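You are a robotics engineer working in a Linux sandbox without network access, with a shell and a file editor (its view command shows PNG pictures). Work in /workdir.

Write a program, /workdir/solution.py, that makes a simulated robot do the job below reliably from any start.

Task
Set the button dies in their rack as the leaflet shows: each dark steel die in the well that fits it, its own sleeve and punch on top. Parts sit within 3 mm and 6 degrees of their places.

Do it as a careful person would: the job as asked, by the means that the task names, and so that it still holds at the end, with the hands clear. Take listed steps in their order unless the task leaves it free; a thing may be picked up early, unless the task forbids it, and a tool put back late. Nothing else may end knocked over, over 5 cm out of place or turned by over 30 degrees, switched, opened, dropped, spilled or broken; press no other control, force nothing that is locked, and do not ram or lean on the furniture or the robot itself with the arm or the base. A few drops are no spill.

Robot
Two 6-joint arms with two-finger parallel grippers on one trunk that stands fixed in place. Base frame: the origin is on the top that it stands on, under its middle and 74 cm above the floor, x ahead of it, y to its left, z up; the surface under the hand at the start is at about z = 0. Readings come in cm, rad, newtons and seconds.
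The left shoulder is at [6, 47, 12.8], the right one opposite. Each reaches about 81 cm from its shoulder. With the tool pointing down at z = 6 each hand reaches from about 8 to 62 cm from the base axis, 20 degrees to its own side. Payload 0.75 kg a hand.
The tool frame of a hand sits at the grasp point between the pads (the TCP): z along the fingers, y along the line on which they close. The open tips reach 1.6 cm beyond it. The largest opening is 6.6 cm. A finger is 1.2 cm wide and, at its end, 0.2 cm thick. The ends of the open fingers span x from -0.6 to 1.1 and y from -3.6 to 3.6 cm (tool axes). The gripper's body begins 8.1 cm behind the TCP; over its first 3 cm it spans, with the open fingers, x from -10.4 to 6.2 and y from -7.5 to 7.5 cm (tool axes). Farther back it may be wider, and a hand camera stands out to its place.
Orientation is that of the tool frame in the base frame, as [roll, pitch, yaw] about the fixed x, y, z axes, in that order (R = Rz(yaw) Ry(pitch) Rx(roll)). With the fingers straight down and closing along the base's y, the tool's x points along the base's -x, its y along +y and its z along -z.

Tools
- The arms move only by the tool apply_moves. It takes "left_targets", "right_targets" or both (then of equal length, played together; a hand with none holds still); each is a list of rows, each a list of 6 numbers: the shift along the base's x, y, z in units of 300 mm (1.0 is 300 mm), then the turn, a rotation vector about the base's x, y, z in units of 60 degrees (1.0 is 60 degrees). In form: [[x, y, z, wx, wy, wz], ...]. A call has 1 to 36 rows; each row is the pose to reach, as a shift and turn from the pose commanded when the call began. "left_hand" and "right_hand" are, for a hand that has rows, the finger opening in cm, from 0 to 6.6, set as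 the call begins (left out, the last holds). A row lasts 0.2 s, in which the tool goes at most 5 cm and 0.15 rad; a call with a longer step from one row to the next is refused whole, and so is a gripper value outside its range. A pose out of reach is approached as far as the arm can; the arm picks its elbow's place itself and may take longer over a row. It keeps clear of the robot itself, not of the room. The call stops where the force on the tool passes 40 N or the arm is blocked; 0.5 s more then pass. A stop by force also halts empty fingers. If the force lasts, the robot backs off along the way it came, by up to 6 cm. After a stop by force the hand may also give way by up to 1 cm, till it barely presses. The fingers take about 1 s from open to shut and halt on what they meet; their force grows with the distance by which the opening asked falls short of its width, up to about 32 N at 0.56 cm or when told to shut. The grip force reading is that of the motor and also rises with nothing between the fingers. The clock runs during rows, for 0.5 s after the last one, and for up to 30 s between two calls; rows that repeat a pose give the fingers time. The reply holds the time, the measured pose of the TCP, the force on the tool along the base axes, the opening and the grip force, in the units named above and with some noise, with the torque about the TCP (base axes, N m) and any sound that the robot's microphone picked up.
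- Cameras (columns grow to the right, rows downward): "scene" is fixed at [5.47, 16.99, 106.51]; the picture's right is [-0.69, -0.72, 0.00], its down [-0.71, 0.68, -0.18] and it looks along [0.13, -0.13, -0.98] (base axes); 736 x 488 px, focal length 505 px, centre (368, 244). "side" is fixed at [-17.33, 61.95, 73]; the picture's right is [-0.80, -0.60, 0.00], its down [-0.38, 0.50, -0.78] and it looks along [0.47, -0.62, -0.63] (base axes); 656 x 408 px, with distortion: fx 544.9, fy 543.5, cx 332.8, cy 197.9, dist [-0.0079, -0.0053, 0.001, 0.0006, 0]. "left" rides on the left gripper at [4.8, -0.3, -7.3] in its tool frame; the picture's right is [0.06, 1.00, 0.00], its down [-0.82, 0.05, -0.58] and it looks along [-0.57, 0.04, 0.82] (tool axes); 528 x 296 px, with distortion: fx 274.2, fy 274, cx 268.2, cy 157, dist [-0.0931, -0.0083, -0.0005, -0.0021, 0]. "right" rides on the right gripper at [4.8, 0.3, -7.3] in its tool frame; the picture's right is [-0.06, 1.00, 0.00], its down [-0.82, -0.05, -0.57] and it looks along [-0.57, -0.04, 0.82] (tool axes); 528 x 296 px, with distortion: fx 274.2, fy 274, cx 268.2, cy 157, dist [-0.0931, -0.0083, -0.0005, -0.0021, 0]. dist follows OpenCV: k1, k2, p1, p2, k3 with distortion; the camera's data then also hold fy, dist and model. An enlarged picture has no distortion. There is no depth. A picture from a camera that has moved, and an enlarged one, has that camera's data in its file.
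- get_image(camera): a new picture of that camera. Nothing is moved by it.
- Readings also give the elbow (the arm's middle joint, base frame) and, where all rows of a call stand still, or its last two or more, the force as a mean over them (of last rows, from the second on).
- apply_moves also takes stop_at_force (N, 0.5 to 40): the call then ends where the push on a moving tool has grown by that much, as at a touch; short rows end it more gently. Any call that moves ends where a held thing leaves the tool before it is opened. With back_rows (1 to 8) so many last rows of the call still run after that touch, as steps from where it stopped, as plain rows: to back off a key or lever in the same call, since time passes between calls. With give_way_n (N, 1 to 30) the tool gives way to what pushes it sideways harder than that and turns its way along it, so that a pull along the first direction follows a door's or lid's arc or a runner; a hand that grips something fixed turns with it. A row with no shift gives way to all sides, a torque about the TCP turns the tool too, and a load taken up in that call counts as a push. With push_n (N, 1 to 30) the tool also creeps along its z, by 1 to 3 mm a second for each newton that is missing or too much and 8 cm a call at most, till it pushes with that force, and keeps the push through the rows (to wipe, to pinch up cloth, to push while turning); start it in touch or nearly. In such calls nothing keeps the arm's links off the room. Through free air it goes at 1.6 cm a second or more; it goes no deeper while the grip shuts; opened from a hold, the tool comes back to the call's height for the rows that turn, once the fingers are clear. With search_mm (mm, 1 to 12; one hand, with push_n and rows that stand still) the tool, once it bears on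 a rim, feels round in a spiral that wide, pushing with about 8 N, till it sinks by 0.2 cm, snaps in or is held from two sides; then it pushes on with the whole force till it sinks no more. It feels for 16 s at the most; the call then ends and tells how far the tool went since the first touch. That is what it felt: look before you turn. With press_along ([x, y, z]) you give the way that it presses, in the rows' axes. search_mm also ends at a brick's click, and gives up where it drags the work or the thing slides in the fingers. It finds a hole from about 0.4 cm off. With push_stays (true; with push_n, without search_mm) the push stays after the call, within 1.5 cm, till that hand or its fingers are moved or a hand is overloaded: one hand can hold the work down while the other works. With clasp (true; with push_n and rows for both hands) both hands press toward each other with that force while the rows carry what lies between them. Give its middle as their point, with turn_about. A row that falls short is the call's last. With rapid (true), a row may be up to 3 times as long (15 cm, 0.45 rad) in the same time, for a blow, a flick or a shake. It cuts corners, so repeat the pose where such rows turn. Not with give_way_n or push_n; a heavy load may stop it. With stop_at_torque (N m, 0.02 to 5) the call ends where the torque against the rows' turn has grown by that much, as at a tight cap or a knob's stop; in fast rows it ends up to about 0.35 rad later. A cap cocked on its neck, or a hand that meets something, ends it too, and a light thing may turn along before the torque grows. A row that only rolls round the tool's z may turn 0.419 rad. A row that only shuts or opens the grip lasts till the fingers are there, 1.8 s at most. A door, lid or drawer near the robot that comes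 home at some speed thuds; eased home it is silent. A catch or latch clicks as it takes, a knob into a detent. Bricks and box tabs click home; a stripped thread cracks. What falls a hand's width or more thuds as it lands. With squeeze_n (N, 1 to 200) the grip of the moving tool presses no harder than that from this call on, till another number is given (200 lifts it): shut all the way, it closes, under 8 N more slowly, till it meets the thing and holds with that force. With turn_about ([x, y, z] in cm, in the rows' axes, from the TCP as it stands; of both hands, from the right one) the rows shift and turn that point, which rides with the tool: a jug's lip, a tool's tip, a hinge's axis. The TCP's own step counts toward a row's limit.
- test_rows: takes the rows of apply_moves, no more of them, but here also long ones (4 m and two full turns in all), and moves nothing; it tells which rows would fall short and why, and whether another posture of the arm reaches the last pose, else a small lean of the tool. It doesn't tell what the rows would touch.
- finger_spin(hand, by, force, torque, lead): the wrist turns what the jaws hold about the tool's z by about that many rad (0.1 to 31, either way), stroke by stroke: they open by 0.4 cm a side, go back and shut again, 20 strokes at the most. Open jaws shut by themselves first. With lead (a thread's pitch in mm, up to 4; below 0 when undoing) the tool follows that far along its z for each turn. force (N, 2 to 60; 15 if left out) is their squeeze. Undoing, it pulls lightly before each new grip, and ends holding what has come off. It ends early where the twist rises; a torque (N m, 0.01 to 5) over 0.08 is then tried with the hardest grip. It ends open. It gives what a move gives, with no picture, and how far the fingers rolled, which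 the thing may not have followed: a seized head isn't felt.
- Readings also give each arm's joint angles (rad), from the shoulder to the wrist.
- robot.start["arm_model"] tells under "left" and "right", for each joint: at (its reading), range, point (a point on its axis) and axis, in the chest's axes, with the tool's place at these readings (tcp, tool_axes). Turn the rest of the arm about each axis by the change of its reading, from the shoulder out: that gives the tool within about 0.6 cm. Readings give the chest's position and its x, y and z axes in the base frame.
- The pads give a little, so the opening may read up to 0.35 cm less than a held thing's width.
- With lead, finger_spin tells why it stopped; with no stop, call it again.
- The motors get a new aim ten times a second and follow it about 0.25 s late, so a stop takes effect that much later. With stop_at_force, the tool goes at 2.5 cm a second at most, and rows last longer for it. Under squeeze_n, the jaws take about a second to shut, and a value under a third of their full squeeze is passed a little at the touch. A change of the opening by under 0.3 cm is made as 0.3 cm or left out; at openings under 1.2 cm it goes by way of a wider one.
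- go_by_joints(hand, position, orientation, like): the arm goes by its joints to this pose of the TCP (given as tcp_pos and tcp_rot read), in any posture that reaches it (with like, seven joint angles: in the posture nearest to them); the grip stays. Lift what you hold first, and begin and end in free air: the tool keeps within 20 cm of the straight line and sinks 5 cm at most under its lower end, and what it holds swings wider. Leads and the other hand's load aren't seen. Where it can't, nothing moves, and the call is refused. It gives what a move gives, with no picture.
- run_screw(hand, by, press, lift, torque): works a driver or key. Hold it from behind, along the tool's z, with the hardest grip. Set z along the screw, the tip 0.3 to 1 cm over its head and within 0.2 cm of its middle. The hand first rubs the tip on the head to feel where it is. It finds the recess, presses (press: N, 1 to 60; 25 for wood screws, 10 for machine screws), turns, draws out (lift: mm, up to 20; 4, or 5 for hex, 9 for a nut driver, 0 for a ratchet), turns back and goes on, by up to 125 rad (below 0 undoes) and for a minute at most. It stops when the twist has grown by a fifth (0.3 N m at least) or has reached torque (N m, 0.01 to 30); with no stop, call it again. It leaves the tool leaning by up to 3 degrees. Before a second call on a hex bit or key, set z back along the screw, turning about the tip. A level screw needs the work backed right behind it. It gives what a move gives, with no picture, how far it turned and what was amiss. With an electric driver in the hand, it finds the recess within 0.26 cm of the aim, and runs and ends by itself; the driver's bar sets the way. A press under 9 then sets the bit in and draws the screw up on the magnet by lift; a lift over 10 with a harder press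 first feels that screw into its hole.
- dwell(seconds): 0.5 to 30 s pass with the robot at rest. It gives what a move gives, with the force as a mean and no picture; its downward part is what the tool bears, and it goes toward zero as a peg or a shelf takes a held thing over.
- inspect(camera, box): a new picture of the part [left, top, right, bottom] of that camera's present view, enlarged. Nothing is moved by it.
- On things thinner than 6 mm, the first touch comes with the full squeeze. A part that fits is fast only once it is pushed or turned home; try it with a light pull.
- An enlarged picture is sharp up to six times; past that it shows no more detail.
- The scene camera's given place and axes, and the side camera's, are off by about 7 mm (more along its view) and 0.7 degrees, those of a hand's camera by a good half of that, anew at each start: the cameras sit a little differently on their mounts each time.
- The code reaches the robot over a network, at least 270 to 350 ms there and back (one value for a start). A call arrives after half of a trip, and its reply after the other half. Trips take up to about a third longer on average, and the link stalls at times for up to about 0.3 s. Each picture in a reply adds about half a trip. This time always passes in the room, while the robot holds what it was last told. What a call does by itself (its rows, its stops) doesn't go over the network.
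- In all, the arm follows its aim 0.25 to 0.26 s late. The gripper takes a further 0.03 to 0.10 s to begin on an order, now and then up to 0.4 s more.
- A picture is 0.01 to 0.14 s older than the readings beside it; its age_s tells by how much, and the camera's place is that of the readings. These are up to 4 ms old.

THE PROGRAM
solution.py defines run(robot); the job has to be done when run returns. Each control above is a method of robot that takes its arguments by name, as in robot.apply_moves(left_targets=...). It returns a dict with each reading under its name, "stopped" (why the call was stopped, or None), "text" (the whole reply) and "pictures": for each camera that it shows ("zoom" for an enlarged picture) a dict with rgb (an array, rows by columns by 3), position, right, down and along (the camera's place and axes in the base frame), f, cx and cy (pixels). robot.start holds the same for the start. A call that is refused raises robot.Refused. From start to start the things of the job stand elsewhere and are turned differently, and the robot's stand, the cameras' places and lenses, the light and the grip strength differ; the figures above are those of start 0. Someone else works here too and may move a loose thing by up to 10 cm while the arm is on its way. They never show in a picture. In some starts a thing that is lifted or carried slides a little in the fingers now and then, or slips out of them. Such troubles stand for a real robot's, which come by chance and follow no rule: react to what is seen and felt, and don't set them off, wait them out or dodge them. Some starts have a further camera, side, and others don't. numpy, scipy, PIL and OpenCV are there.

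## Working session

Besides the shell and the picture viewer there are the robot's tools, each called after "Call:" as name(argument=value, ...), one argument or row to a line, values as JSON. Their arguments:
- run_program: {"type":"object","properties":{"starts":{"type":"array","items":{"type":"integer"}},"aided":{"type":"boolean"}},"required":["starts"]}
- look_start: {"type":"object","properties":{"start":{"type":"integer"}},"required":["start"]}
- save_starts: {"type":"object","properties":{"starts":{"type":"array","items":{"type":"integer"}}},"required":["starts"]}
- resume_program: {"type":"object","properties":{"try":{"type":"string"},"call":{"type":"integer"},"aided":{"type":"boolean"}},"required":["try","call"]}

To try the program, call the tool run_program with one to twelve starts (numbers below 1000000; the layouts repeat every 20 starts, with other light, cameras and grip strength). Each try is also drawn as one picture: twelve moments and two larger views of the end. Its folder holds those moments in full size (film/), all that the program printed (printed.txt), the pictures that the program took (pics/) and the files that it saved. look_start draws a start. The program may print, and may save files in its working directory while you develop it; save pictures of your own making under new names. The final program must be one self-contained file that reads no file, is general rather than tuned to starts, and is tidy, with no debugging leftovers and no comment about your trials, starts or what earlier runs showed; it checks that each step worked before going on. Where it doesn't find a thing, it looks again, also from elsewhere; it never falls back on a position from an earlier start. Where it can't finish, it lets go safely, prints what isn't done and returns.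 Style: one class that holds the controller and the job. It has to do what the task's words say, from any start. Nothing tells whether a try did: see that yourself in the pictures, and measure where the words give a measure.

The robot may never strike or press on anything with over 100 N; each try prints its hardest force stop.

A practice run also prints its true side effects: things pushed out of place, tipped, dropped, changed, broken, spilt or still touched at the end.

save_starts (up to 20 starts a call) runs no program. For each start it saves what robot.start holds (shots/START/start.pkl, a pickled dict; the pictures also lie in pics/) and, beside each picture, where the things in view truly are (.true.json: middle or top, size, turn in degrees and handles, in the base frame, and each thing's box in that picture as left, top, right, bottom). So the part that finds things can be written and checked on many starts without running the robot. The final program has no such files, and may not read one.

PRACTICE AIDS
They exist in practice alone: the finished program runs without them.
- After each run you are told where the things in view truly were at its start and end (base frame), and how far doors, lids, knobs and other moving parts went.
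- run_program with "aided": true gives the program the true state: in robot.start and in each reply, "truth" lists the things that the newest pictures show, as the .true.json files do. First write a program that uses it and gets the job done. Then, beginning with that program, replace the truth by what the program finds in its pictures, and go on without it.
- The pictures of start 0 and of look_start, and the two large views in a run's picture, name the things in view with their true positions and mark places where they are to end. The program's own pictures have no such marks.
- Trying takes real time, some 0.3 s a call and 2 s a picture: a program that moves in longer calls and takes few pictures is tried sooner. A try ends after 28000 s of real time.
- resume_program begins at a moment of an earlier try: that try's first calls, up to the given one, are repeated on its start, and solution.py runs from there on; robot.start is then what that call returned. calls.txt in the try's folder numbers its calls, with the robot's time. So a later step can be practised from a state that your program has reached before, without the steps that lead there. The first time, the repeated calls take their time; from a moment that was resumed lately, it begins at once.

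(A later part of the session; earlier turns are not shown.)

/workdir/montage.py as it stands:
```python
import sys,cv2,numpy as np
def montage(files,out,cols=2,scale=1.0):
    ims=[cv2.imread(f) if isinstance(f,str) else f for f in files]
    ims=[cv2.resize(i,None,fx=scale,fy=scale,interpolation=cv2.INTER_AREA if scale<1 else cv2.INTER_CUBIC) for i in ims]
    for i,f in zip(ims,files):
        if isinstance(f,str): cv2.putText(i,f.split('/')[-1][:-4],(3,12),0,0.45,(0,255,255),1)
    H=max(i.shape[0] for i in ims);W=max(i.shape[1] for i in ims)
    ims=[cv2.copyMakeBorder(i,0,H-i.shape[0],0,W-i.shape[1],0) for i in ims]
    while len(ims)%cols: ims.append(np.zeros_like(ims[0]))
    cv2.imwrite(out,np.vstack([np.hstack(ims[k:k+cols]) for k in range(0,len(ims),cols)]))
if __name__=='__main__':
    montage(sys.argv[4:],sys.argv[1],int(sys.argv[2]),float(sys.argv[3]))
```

Call:
run_program(
  starts=[7],
  aided=true,
)

```text
start 7: the program ran to its end; ended at 58 s after 55 calls; force stops 0; side effects: none; picture: runs/005_start7/film.png
truly, at the start (base frame, cm): tiny button die middle [25.7, 18.5, 2.9], turned 148.0 degrees; tiny die sleeve middle [32.6, 8.8, 2.4], turned 34.0 degrees; tiny die punch middle [17.8, -19.7, 2.6], turned -160.0 degrees; small button die middle [34.5, -27.0, 2.9], turned 178.0 degrees; small die sleeve middle [13.7, 36.3, 1.6], turned 2.0 degrees; small die punch middle [35.4, -12.4, 2.6], turned -173.0 degrees; medium button die middle [23.8, 36.8, 1.8], turned 176.0 degrees; medium die sleeve middle [17.5, -29.2, 2.4], turned 45.0 degrees; medium die punch middle [17.1, 8.6, 2.6], turned 2.0 degrees; large button die middle [34.3, -2.0, 2.9], turned -90.0 degrees; large die sleeve middle [23.5, -36.2, 2.4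], turned 90.0 degrees; large die punch middle [16.3, 23.0, 2.6], turned -132.0 degrees; giant button die middle [25.0, -21.4, 2.9], turned -90.0 degrees; giant die sleeve middle [35.6, 21.7, 2.4], turned -123.0 degrees; giant die punch middle [33.0, -35.0, 2.6], turned -90.0 degrees; die rack middle [25.0, -2.0, 2.3], turned -90.0 degrees
truly, at the end (base frame, cm): tiny button die middle [25.7, 18.5, 2.9], turned 148.0 degrees; tiny die sleeve middle [32.6, 8.8, 2.4], turned 34.0 degrees; tiny die punch middle [17.8, -19.7, 2.6], turned -160.0 degrees; small button die middle [34.5, -27.0, 2.9], turned 178.0 degrees; small die sleeve middle [13.7, 36.3, 1.6], turned 2.0 degrees; small die punch middle [35.4, -12.4, 2.6], turned -173.0 degrees; medium button die middle [23.8, 36.8, 1.8], turned 176.0 degrees; medium die sleeve middle [17.5, -29.2, 2.4], turned 45.0 degrees; medium die punch middle [17.1, 8.6, 2.6], turned 2.0 degrees; large button die middle [34.3, -2.0, 2.9], turned -90.0 degrees; large die sleeve middle [23.5, -36.2, 2.4], turned 90.0 degrees; large die punch middle [16.3, 23.0, 2.6], turned -132.0 degrees; giant button die middle [25.0, -21.4, 2.9], turned -90.0 degrees; giant die sleeve middle [35.6, 21.7, 2.4], turned -123.0 degrees; giant die punch middle [33.0, -35.0, 2.6], turned -90.0 degrees; small t-shirt middle [28.8, -50.0, 3.2], its own corners (two of the hem, then the upper outer ends) [[19.0, -52.9, 0.6], [27.9, -54.2, 0.2], [35.9, -57.2, 0.3], [25.3, -40.6, 0.1]], the middle of its top edge [38.7, -46.5, 1.0], 23% lying open
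right 2.8 [ 30.2  -44.87  25.36] ('err', array([0.2 , 0.13, 0.36]), array([ 0.5, -0. , -0.2])) [4.0, -0.1, 1.7] 6.6 0.1 None
[[-0.95533649  0.         -0.29552021]
 [ 0.          1.          0.        ]
 [ 0.29552021  0.         -0.95533649]]
left 5.4 [25.16 36.76 15.99] ('err', array([ 0.06, -0.04,  0.41]), array([-0.4, -0.2,  0.3])) [3.7, -2.2, 0.7] 6.6 0.1 None
left 6.6 [25.19 36.88 10.93] ('err', array([0.09, 0.08, 0.35]), array([-0.5, -0.3, -0.2])) [-0.1, 0.5, 2.2] 6.6 0.1 None
left 9.3 [15.01 35.47 15.21] ('err', array([ 0.17, -0.21, -0.17]), array([0.1, 0.3, 0.3])) [3.2, -3.3, 1.2] 6.6 0.1 None
left 10.6 [14.47 35.76 10.63] ('err', array([-0.37,  0.08,  0.25]), array([-0.3, -0.4, -0.1])) [0.2, 0.1, 2.2] 6.6 0.0 None
left 13.3 [15.37 23.38 17.06] ('err', array([-0.15,  0.38, -0.35]), array([ 0.8,  0.5, -0.1])) [-1.5, 3.4, -1.9] 6.6 0.0 None
left 14.5 [15.65 22.71 12.79] ('err', array([ 0.13, -0.29,  0.38]), array([-0.4, -0.2,  0. ])) [0.2, -0.5, 1.9] 6.6 0.1 None
left 17.1 [24.93 18.91 16.08] ('err', array([-0.3 ,  0.41, -0.68]), array([ 0.3, -0. , -0.2])) [-2.7, 3.6, -2.1] 6.6 0.0 None
left 18.4 [25.29 18.23 12.4 ] ('err', array([ 0.06, -0.27,  0.64]), array([-0.3, -0.3,  0.1])) [1.0, 0.3, 2.5] 6.6 0.0 None
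left 21.0 [35.34 21.86 15.48] ('err', array([ 0.21,  0.16, -0.78]), array([0.4, 0.4, 0.1])) [-3.3, 2.9, -1.6] 6.6 0.1 None
left 22.2 [35.37 21.51 11.9 ] ('err', array([ 0.24, -0.19,  0.64]), array([-0.4, -0.3, -0. ])) [1.0, -0.1, 2.8] 6.6 0.0 None
left 25.3 [30.54  5.18 21.02] ('err', array([-0.46,  0.18, -0.98]), array([0.4, 0.4, 0. ])) [-4.6, 6.3, -3.0] 6.6 0.1 None
right 27.8 [ 21.81 -25.56  17.96] ('err', array([-0.19, -0.56, -0.04]), array([-0.4, -0.1, -0. ])) [-1.5, -2.2, -0.8] 6.6 0.0 None
left 29.2 [26.27 11.65 19.63] ('err', array([ 0.27, -0.35, -0.37]), array([0.9, 0.3, 0.1])) [3.0, -6.3, 0.8] 6.6 0.1 None
right 32.6 [ 24.04 -17.84  16.09] ('err', array([0.04, 0.16, 0.09]), array([ 0.1,  1. , -1. ])) [-1.9, -5.7, -0.3] 6.6 0.1 None
left 37.6 [25.97 12.13 20.23] ('err', array([-0.03,  0.13,  0.23]), array([0.6, 2.5, 0.2])) [-0.6, 1.3, -2.0] 6.6 0.1 None
right 42.3 [ 24.28 -17.83  19.65] ('err', array([ 0.28,  0.17, -0.35]), array([-1.9,  0.2,  0.2])) [2.9, 4.5, 2.1] 6.6 0.0 None
right 45.2 [ 29.83 -44.89  25.02] ('err', array([-0.17,  0.11,  0.02]), array([0.9, 0.4, 0.1])) [-1.2, 0.0, -2.8] 6.6 0.0 None
left 48.6 [30.07 44.74 25.31] ('err', array([ 0.07, -0.26,  0.31]), array([ 0.9, -0.2, -0.5])) [2.6, -0.3, -1.1] 6.6 0.1 None
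```

```bash
cd /workdir; D=$(ls -d runs/* | tail -1); ls $D/pics/*.png; cat $D/printed.txt;  python3 montage.py view/a.png 3 1 $(ls $D/pics/*.png | tail -n +5| head -10)
```

```text
runs/005_start7/pics/000_left.png
runs/005_start7/pics/000_right.png
runs/005_start7/pics/000_scene.png
runs/005_start7/pics/000_side.png
runs/005_start7/pics/005_left.png
runs/005_start7/pics/006_zoom.png
runs/005_start7/pics/010_left.png
runs/005_start7/pics/011_zoom.png
runs/005_start7/pics/014_left.png
runs/005_start7/pics/015_zoom.png
runs/005_start7/pics/019_left.png
runs/005_start7/pics/020_zoom.png
runs/005_start7/pics/024_left.png
runs/005_start7/pics/025_zoom.png
runs/005_start7/pics/031_right.png
runs/005_start7/pics/033_scene.png
runs/005_start7/pics/034_side.png
runs/005_start7/pics/036_right.png
runs/005_start7/pics/037_scene.png
runs/005_start7/pics/038_side.png
runs/005_start7/pics/043_scene.png
runs/005_start7/pics/044_zoom.png
runs/005_start7/pics/045_zoom.png
runs/005_start7/pics/046_zoom.png
runs/005_start7/pics/047_zoom.png
runs/005_start7/pics/048_zoom.png
runs/005_start7/pics/049_zoom.png
runs/005_start7/pics/050_zoom.png
runs/005_start7/pics/051_zoom.png
runs/005_start7/pics/052_zoom.png
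runs/005_start7/pics/053_zoom.png
runs/005_start7/pics/054_zoom.png
runs/005_start7/pics/056_zoom.png
runs/005_start7/pics/057_zoom.png
runs/005_start7/pics/058_zoom.png
runs/005_start7/pics/059_zoom.png
runs/005_start7/pics/060_zoom.png
runs/005_start7/pics/061_zoom.png
runs/005_start7/pics/062_zoom.png
runs/005_start7/pics/063_zoom.png
right 2.8 [ 30.2  -44.87  25.36] ('err', array([0.2 , 0.13, 0.36]), array([ 0.5, -0. , -0.2])) [4.0, -0.1, 1.7] 6.6 0.1 None
[[-0.95533649  0.         -0.29552021]
 [ 0.          1.          0.        ]
 [ 0.29552021  0.         -0.95533649]]
left 5.4 [25.16 36.76 15.99] ('err', array([ 0.06, -0.04,  0.41]), array([-0.4, -0.2,  0.3])) [3.7, -2.2, 0.7] 6.6 0.1 None
left 6.6 [25.19 36.88 10.93] ('err', array([0.09, 0.08, 0.35]), array([-0.5, -0.3, -0.2])) [-0.1, 0.5, 2.2] 6.6 0.1 None
left 9.3 [15.01 35.47 15.21] ('err', array([ 0.17, -0.21, -0.17]), array([0.1, 0.3, 0.3])) [3.2, -3.3, 1.2] 6.6 0.1 None
left 10.6 [14.47 35.76 10.63] ('err', array([-0.37,  0.08,  0.25]), array([-0.3, -0.4, -0.1])) [0.2, 0.1, 2.2] 6.6 0.0 None
left 13.3 [15.37 23.38 17.06] ('err', array([-0.15,  0.38, -0.35]), array([ 0.8,  0.5, -0.1])) [-1.5, 3.4, -1.9] 6.6 0.0 None
left 14.5 [15.65 22.71 12.79] ('err', array([ 0.13, -0.29,  0.38]), array([-0.4, -0.2,  0. ])) [0.2, -0.5, 1.9] 6.6 0.1 None
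left 17.1 [24.93 18.91 16.08] ('err', array([-0.3 ,  0.41, -0.68]), array([ 0.3, -0. , -0.2])) [-2.7, 3.6, -2.1] 6.6 0.0 None
left 18.4 [25.29 18.23 12.4 ] ('err', array([ 0.06, -0.27,  0.64]), array([-0.3, -0.3,  0.1])) [1.0, 0.3, 2.5] 6.6 0.0 None
left 21.0 [35.34 21.86 15.48] ('err', array([ 0.21,  0.16, -0.78]), array([0.4, 0.4, 0.1])) [-3.3, 2.9, -1.6] 6.6 0.1 None
left 22.2 [35.37 21.51 11.9 ] ('err', array([ 0.24, -0.19,  0.64]), array([-0.4, -0.3, -0. ])) [1.0, -0.1, 2.8] 6.6 0.0 None
left 25.3 [30.54  5.18 21.02] ('err', array([-0.46,  0.18, -0.98]), array([0.4, 0.4, 0. ])) [-4.6, 6.3, -3.0] 6.6 0.1 None
right 27.8 [ 21.81 -25.56  17.96] ('err', array([-0.19, -0.56, -0.04]), array([-0.4, -0.1, -0. ])) [-1.5, -2.2, -0.8] 6.6 0.0 None
left 29.2 [26.27 11.65 19.63] ('err', array([ 0.27, -0.35, -0.37]), array([0.9, 0.3, 0.1])) [3.0, -6.3, 0.8] 6.6 0.1 None
right 32.6 [ 24.04 -17.84  16.09] ('err', array([0.04, 0.16, 0.09]), array([ 0.1,  1. , -1. ])) [-1.9, -5.7, -0.3] 6.6 0.1 None
left 37.6 [25.97 12.13 20.23] ('err', array([-0.03,  0.13,  0.23]), array([0.6, 2.5, 0.2])) [-0.6, 1.3, -2.0] 6.6 0.1 None
right 42.3 [ 24.28 -17.83  19.65] ('err', array([ 0.28,  0.17, -0.35]), array([-1.9,  0.2,  0.2])) [2.9, 4.5, 2.1] 6.6 0.0 None
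right 45.2 [ 29.83 -44.89  25.02] ('err', array([-0.17,  0.11,  0.02]), array([0.9, 0.4, 0.1])) [-1.2, 0.0, -2.8] 6.6 0.0 None
left 48.6 [30.07 44.74 25.31] ('err', array([ 0.07, -0.26,  0.31]), array([ 0.9, -0.2, -0.5])) [2.6, -0.3, -1.1] 6.6 0.1 None
```

View /workdir/view/a.png

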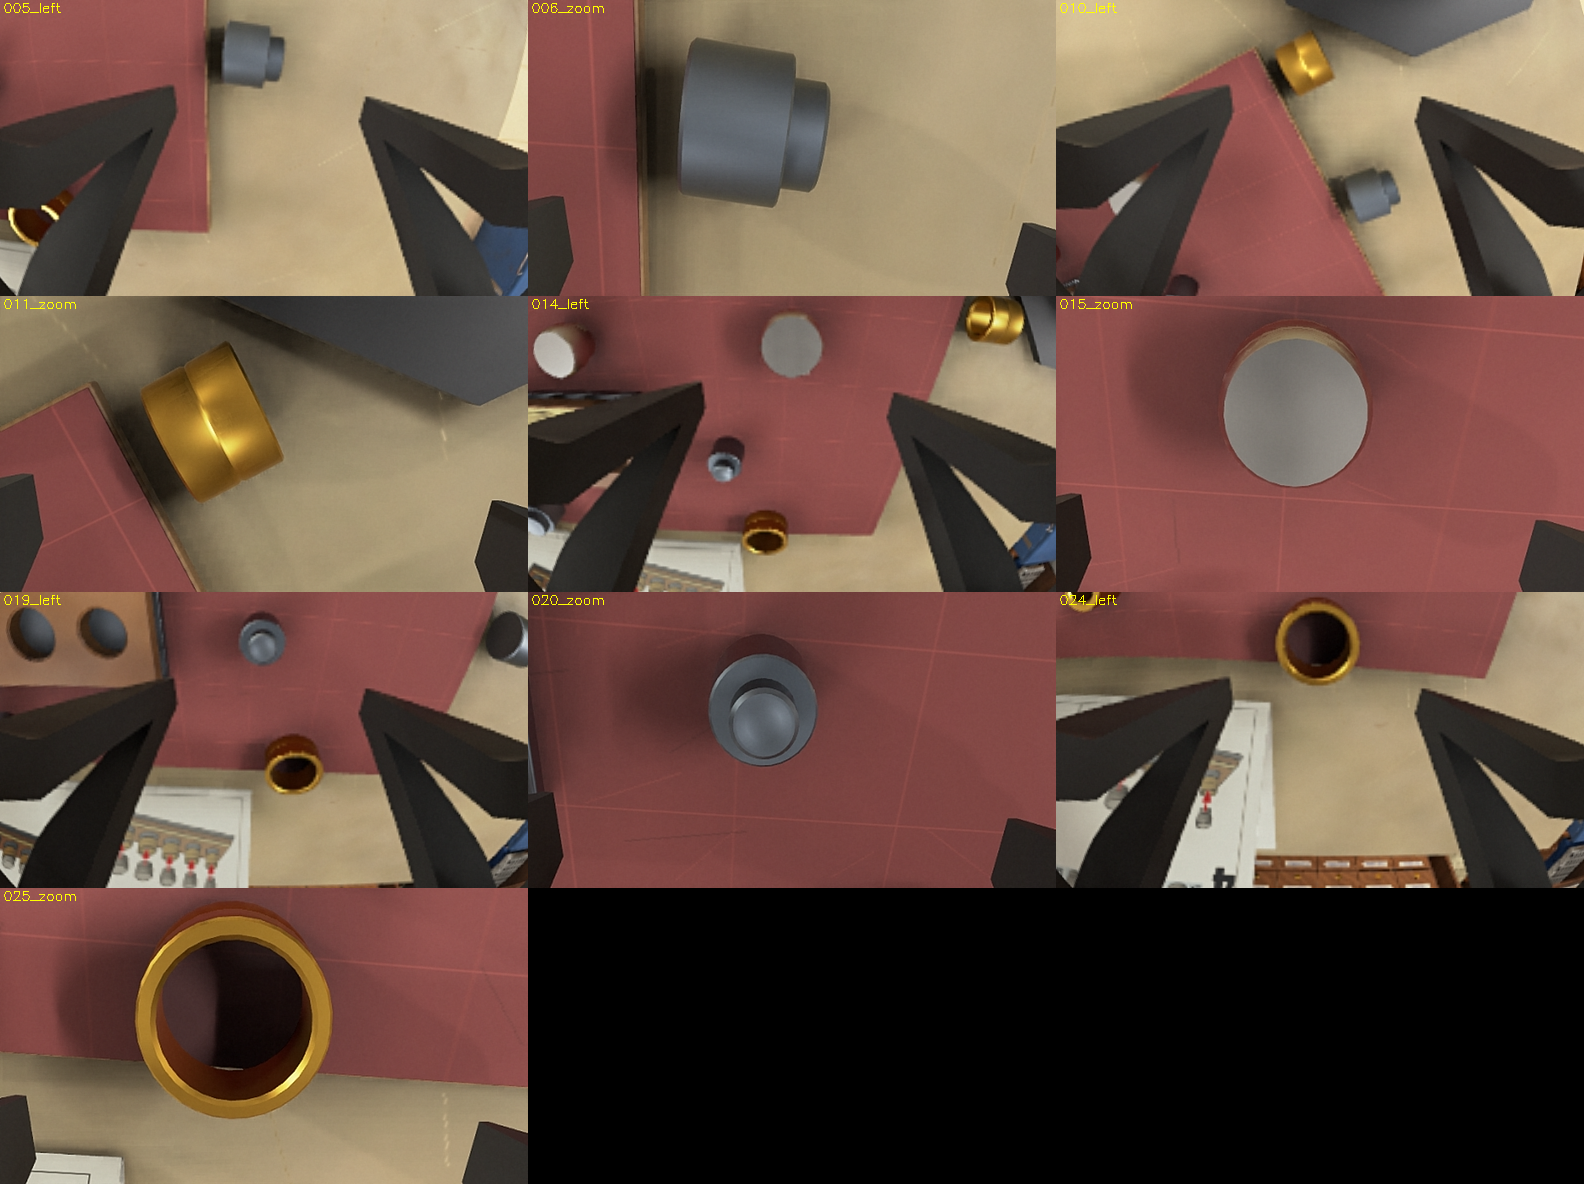

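```bash
cd /workdir; P=runs/005_start7/pics; python3 montage.py view/a.png 2 1 $P/031_right.png $P/036_right.png $P/033_scene.png $P/037_scene.png $P/034_side.png $P/038_side.png; python3 montage.py view/b.png 4 0.55 $P/04[4-9]_zoom.png $P/05?_zoom.png $P/06?_zoom.png
```

```text
(no output)
```

View /workdir/view/a.png

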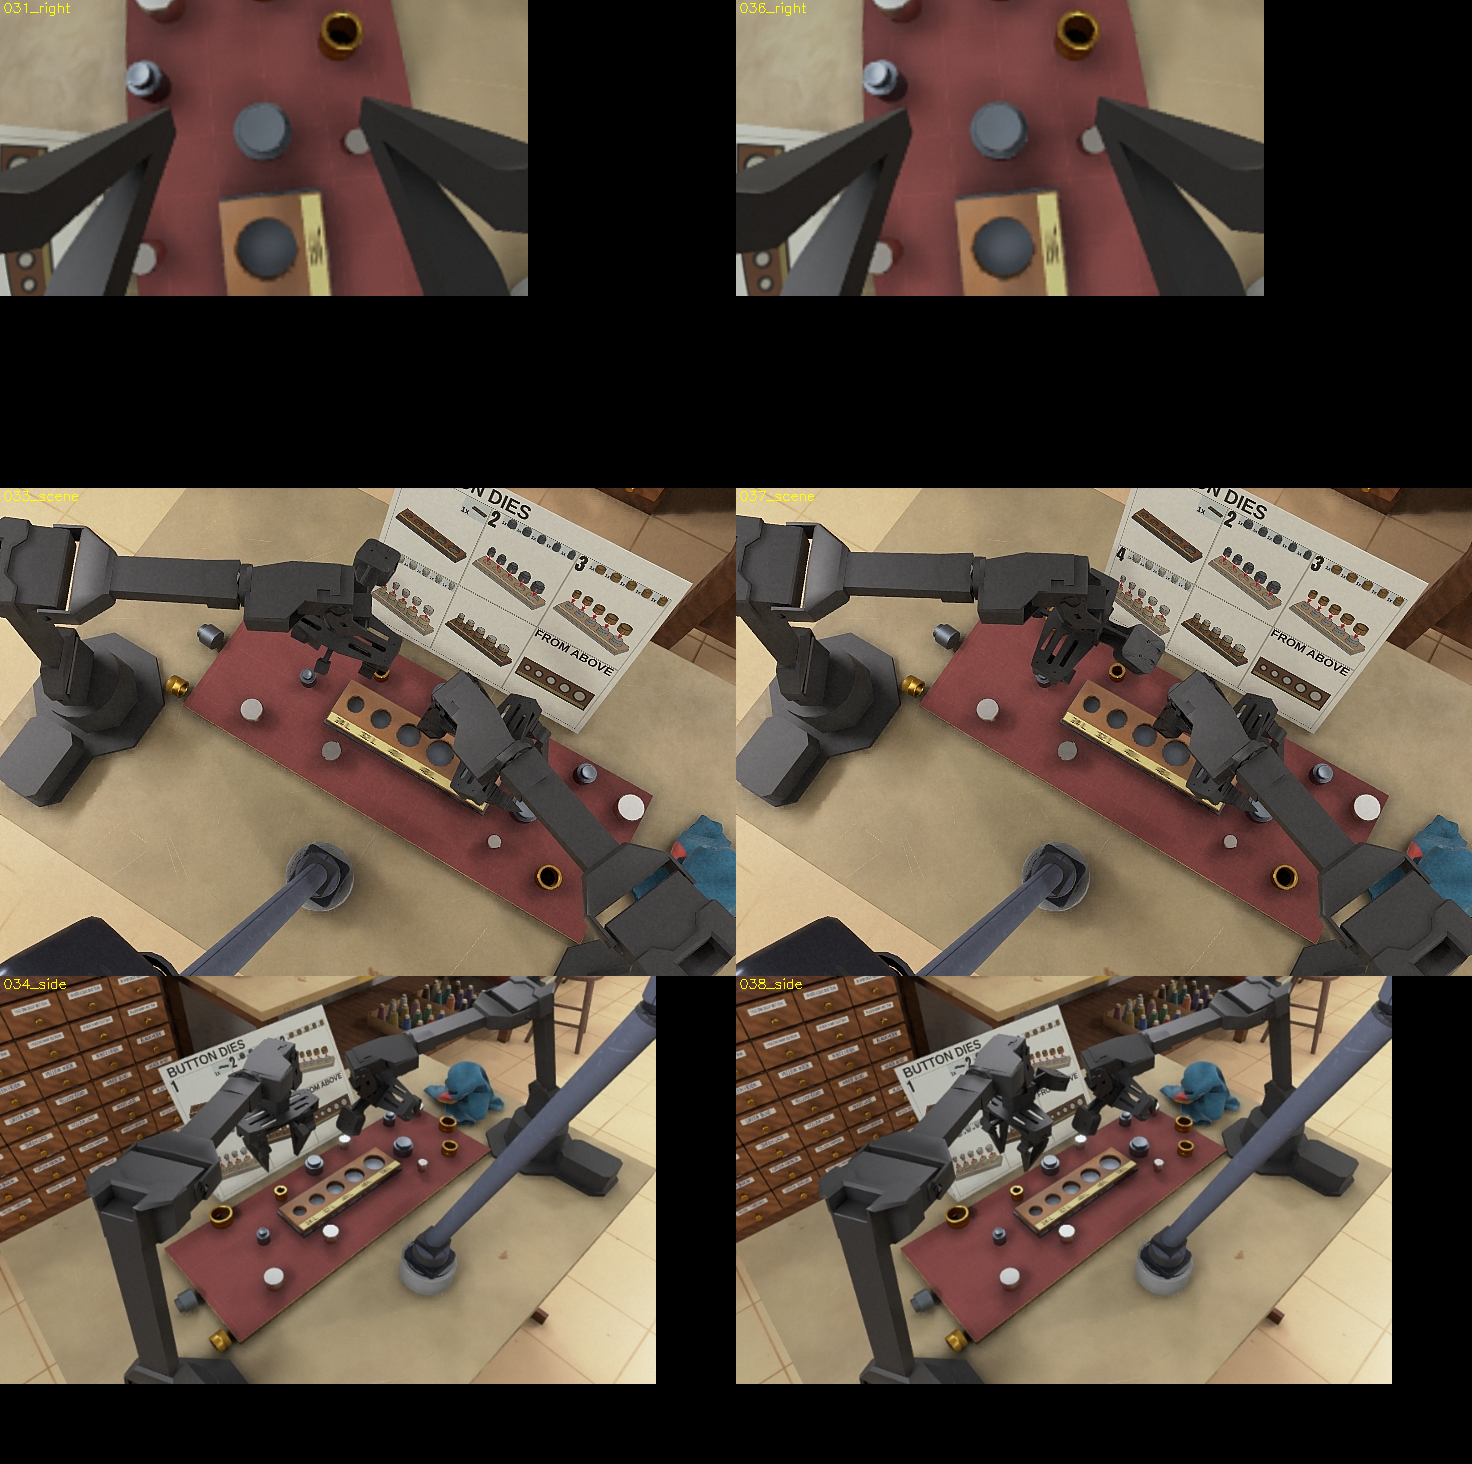

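View /workdir/view/b.png

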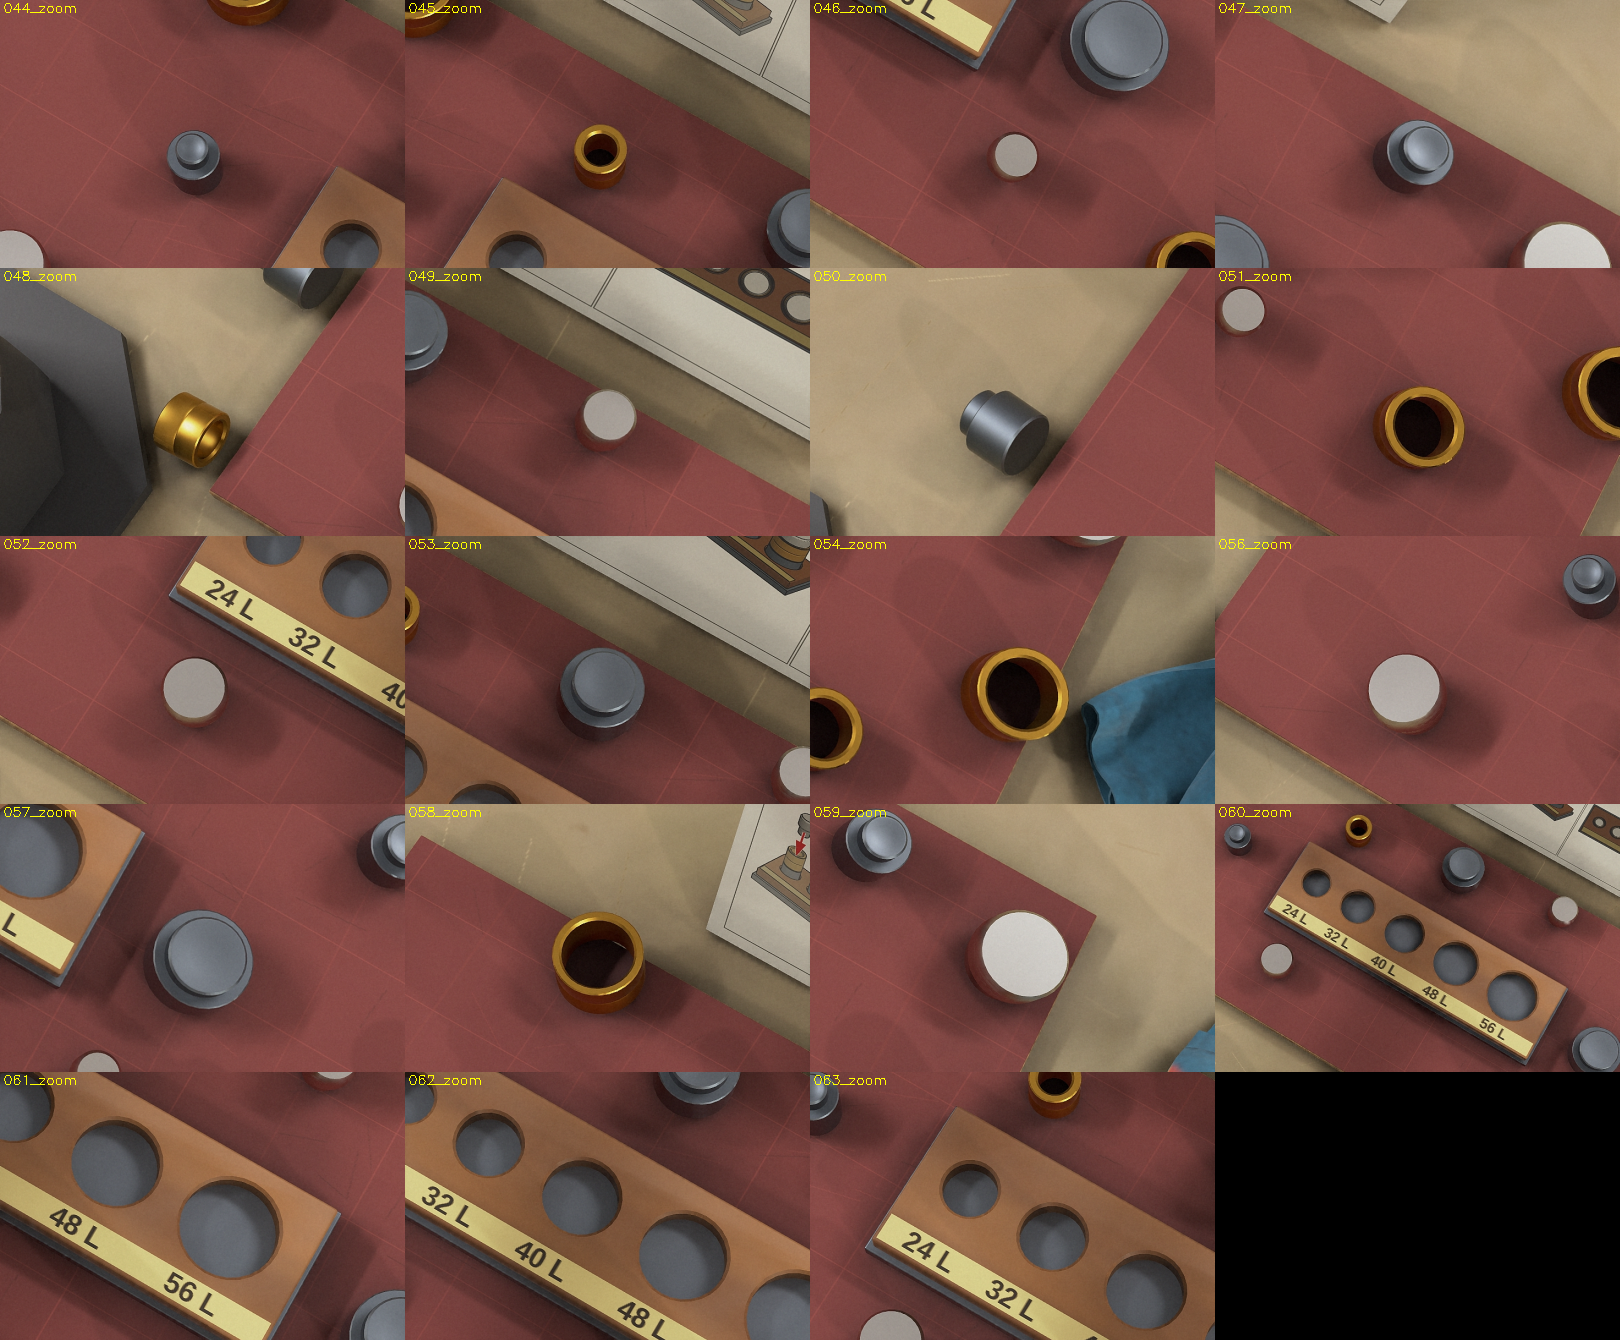

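```bash
cd /workdir; cat > cam.py <<'EOF'
import numpy as np, cv2
class Cam:
    def __init__(s,p):
        s.pos=np.array(p['position'],float); R=np.array([p['right'],p['down'],p['along']],float)
        u,_,vt=np.linalg.svd(R); s.R=u@vt
        s.f=np.array([p['f'],p.get('fy',p['f'])]); s.c=np.array([p['cx'],p['cy']]); s.dist=np.array(p.get('dist',[0]*5),float); s.rgb=p['rgb']
    def proj(s,P):
        d=(np.asarray(P,float)-s.pos)@s.R.T; x=d[...,0]/d[...,2]; y=d[...,1]/d[...,2]
        k1,k2,p1,p2,k3=s.dist; r2=x*x+y*y; g=1+r2*(k1+r2*(k2+r2*k3))
        return np.stack([x*g+2*p1*x*y+p2*(r2+2*x*x),y*g+p1*(r2+2*y*y)+2*p2*x*y],-1)*s.f+s.c-0.5
    def ortho(s,z,x0,x1,y0,y1,res):
        xs=np.arange(x1,x0,-res); ys=np.arange(y1,y0,-res)
        X,Y=np.meshgrid(xs,ys,indexing='ij'); uv=s.proj(np.stack([X,Y,np.full_like(X,z)],-1)).astype(np.float32)
        return cv2.remap(s.rgb,uv[...,0],uv[...,1],cv2.INTER_CUBIC)
def save(n,rgb): cv2.imwrite(n,rgb[...,::-1])
EOF
cat > an2.py <<'EOF'
import pickle,numpy as np,cv2
from cam import *
log=pickle.load(open('runs/005_start7/log.pkl','rb'))
ims=[Cam(r['pictures']['zoom']) for t,r in log if t=='rack']
o=[c.ortho(3.4,19,31,-18,14,0.02) for c in ims]
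out=o[1].copy(); out[:,:600]=o[2][:,:600]; out[:,1050:]=o[0][:,1050:]
save('view/a.png',out)
z=[Cam(r['pictures']['zoom']) for t,r in log if t in('medium button die','small die sleeve','giant die sleeve','tiny button die')][:4]
save('view/b.png',np.vstack([np.hstack([cv2.resize(c.rgb[:,80:400],None,fx=2.4,fy=2.4,interpolation=cv2.INTER_CUBIC) for c in z[k:k+2]]) for k in (0,2)]))
EOF
python3 an2.py
```

```text
(no output)
```

View /workdir/view/a.png

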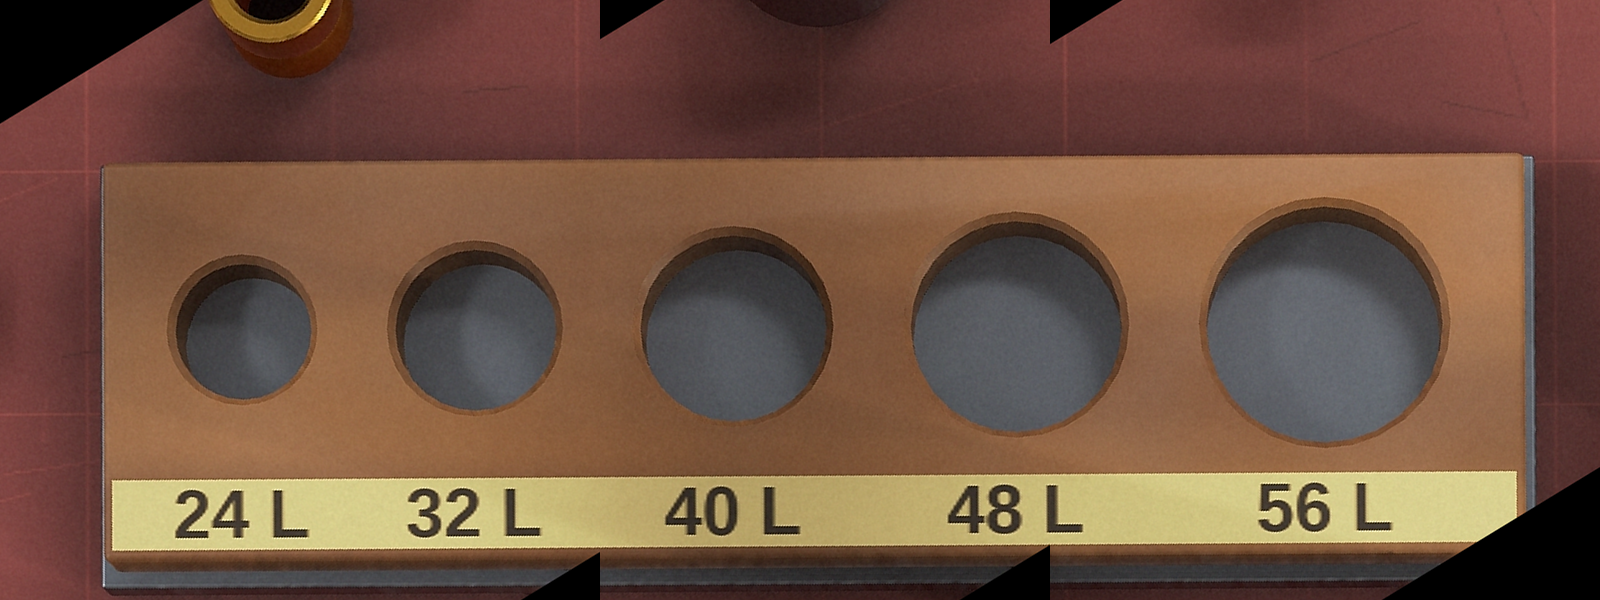

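View /workdir/view/b.png

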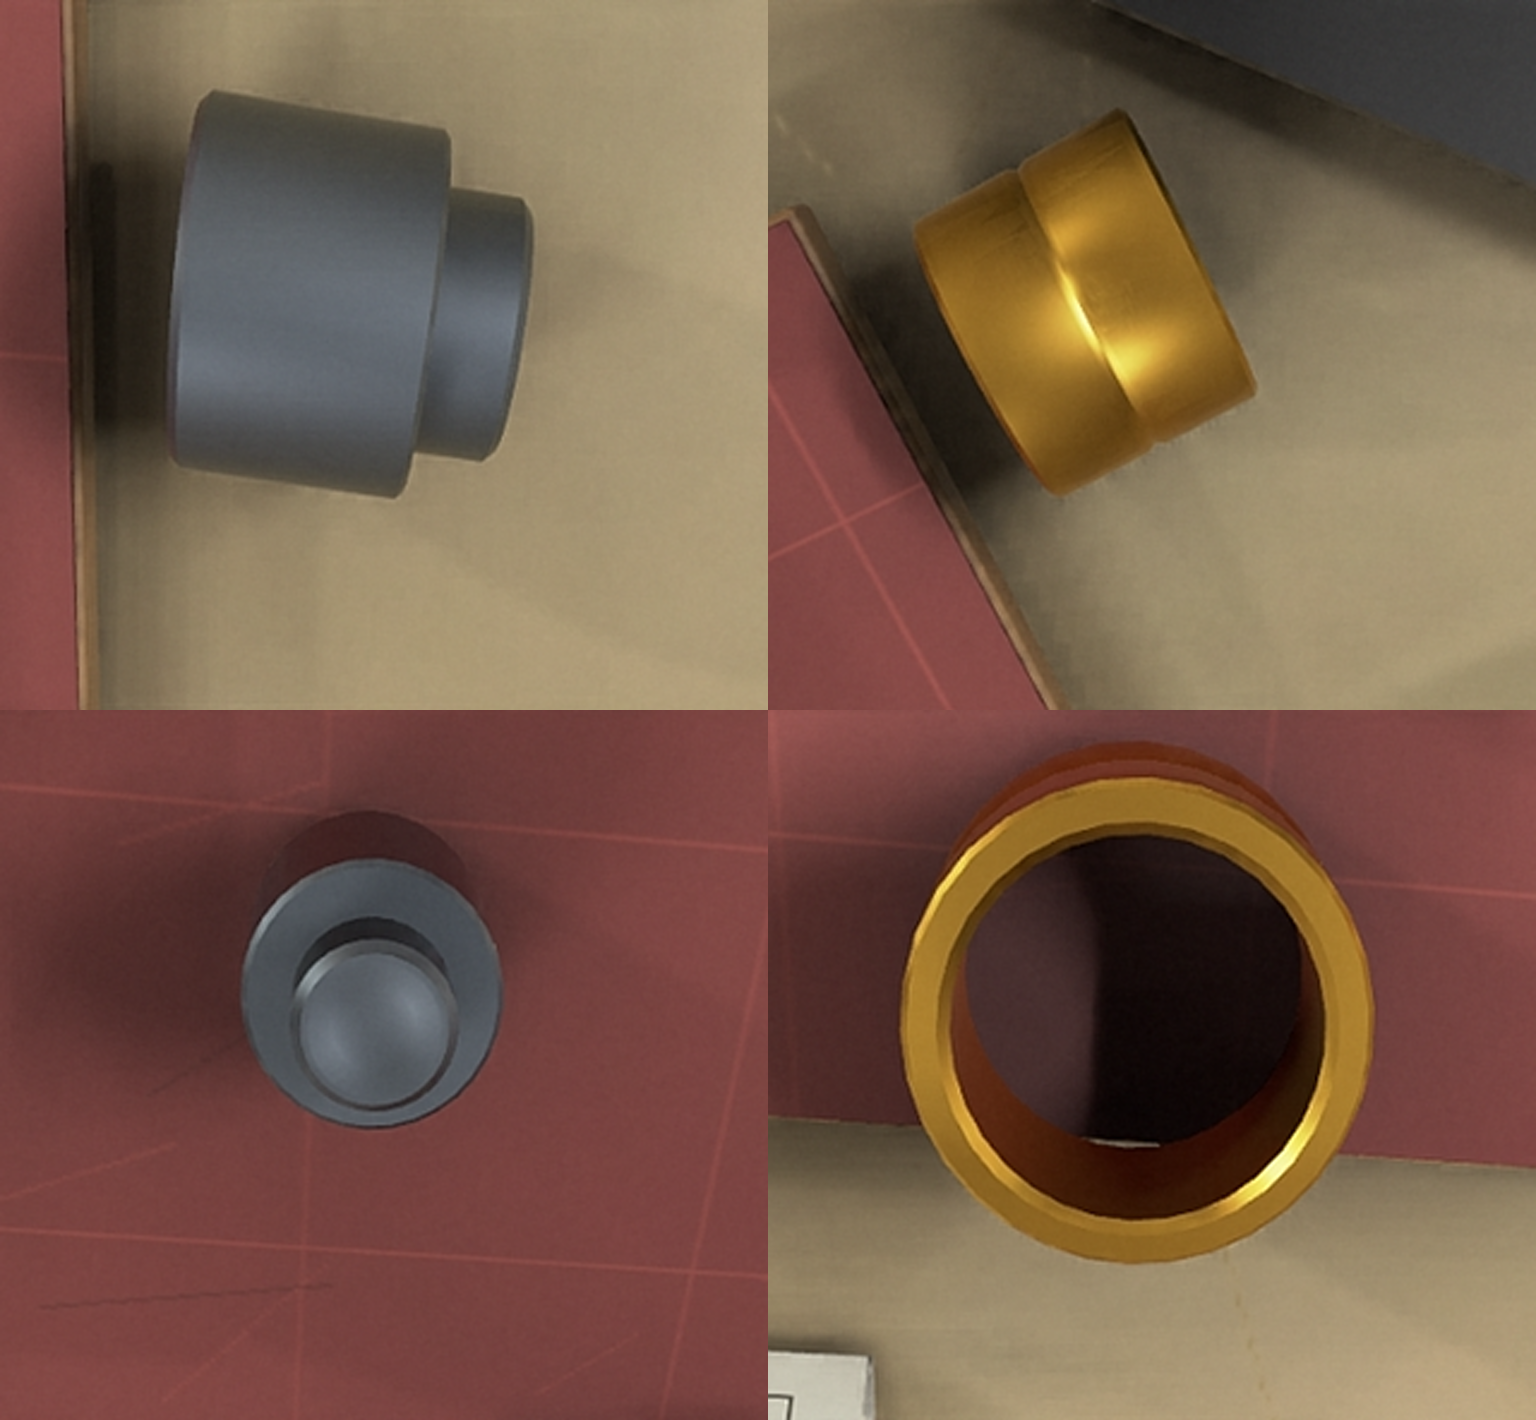

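```bash
cd /workdir; cat > an2.py <<'EOF'
import pickle,numpy as np,cv2
from cam import *
log=pickle.load(open('runs/005_start7/log.pkl','rb'))
ims=[Cam(r['pictures']['zoom']) for t,r in log if t in('rack','die rack')]
for c in ims: print(c.f,c.c,c.pos)
o=[c.ortho(3.4,20,30,-18,14,0.025) for c in ims]
save('view/a.png',np.vstack(o))
for i in range(1,4):
  for x0 in (100,400,700,950):
    a=cv2.cvtColor(o[0][40:360,x0:x0+280],cv2.COLOR_RGB2GRAY).astype(np.float32);b=cv2.cvtColor(o[i][40:360,x0:x0+280],cv2.COLOR_RGB2GRAY).astype(np.float32)
    if (b==0).mean()<0.03: print(i,x0,cv2.phaseCorrelate(a,b,cv2.createHanningWindow((280,320),cv2.CV_32F)))
EOF
python3 an2.py
```

```text
[1946.9 1946.9] [221.4 226. ] [ -0.79  -8.5  102.71]
[3893.7 3893.7] [-221.4   37.6] [ -0.79  -8.5  102.71]
[3872.5 3872.5] [ 76.4 208.3] [ -0.79  -8.5  102.71]
[3893.7 3893.7] [365.  378.6] [ -0.79  -8.5  102.71]
1 700 ((0.00592162226772075, -0.21260667534829736), 0.7901170483893818)
1 950 ((-0.031210483715767623, -0.17761635030581147), 0.786844454622931)
2 400 ((-0.17613598625550253, -0.08507124882603989), 0.7811021697190073)
2 700 ((0.08092270009706226, -0.17817362400268166), 0.7924652410878076)
3 100 ((-0.020488910571742736, -0.12765576957775693), 0.7795880413717694)
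```

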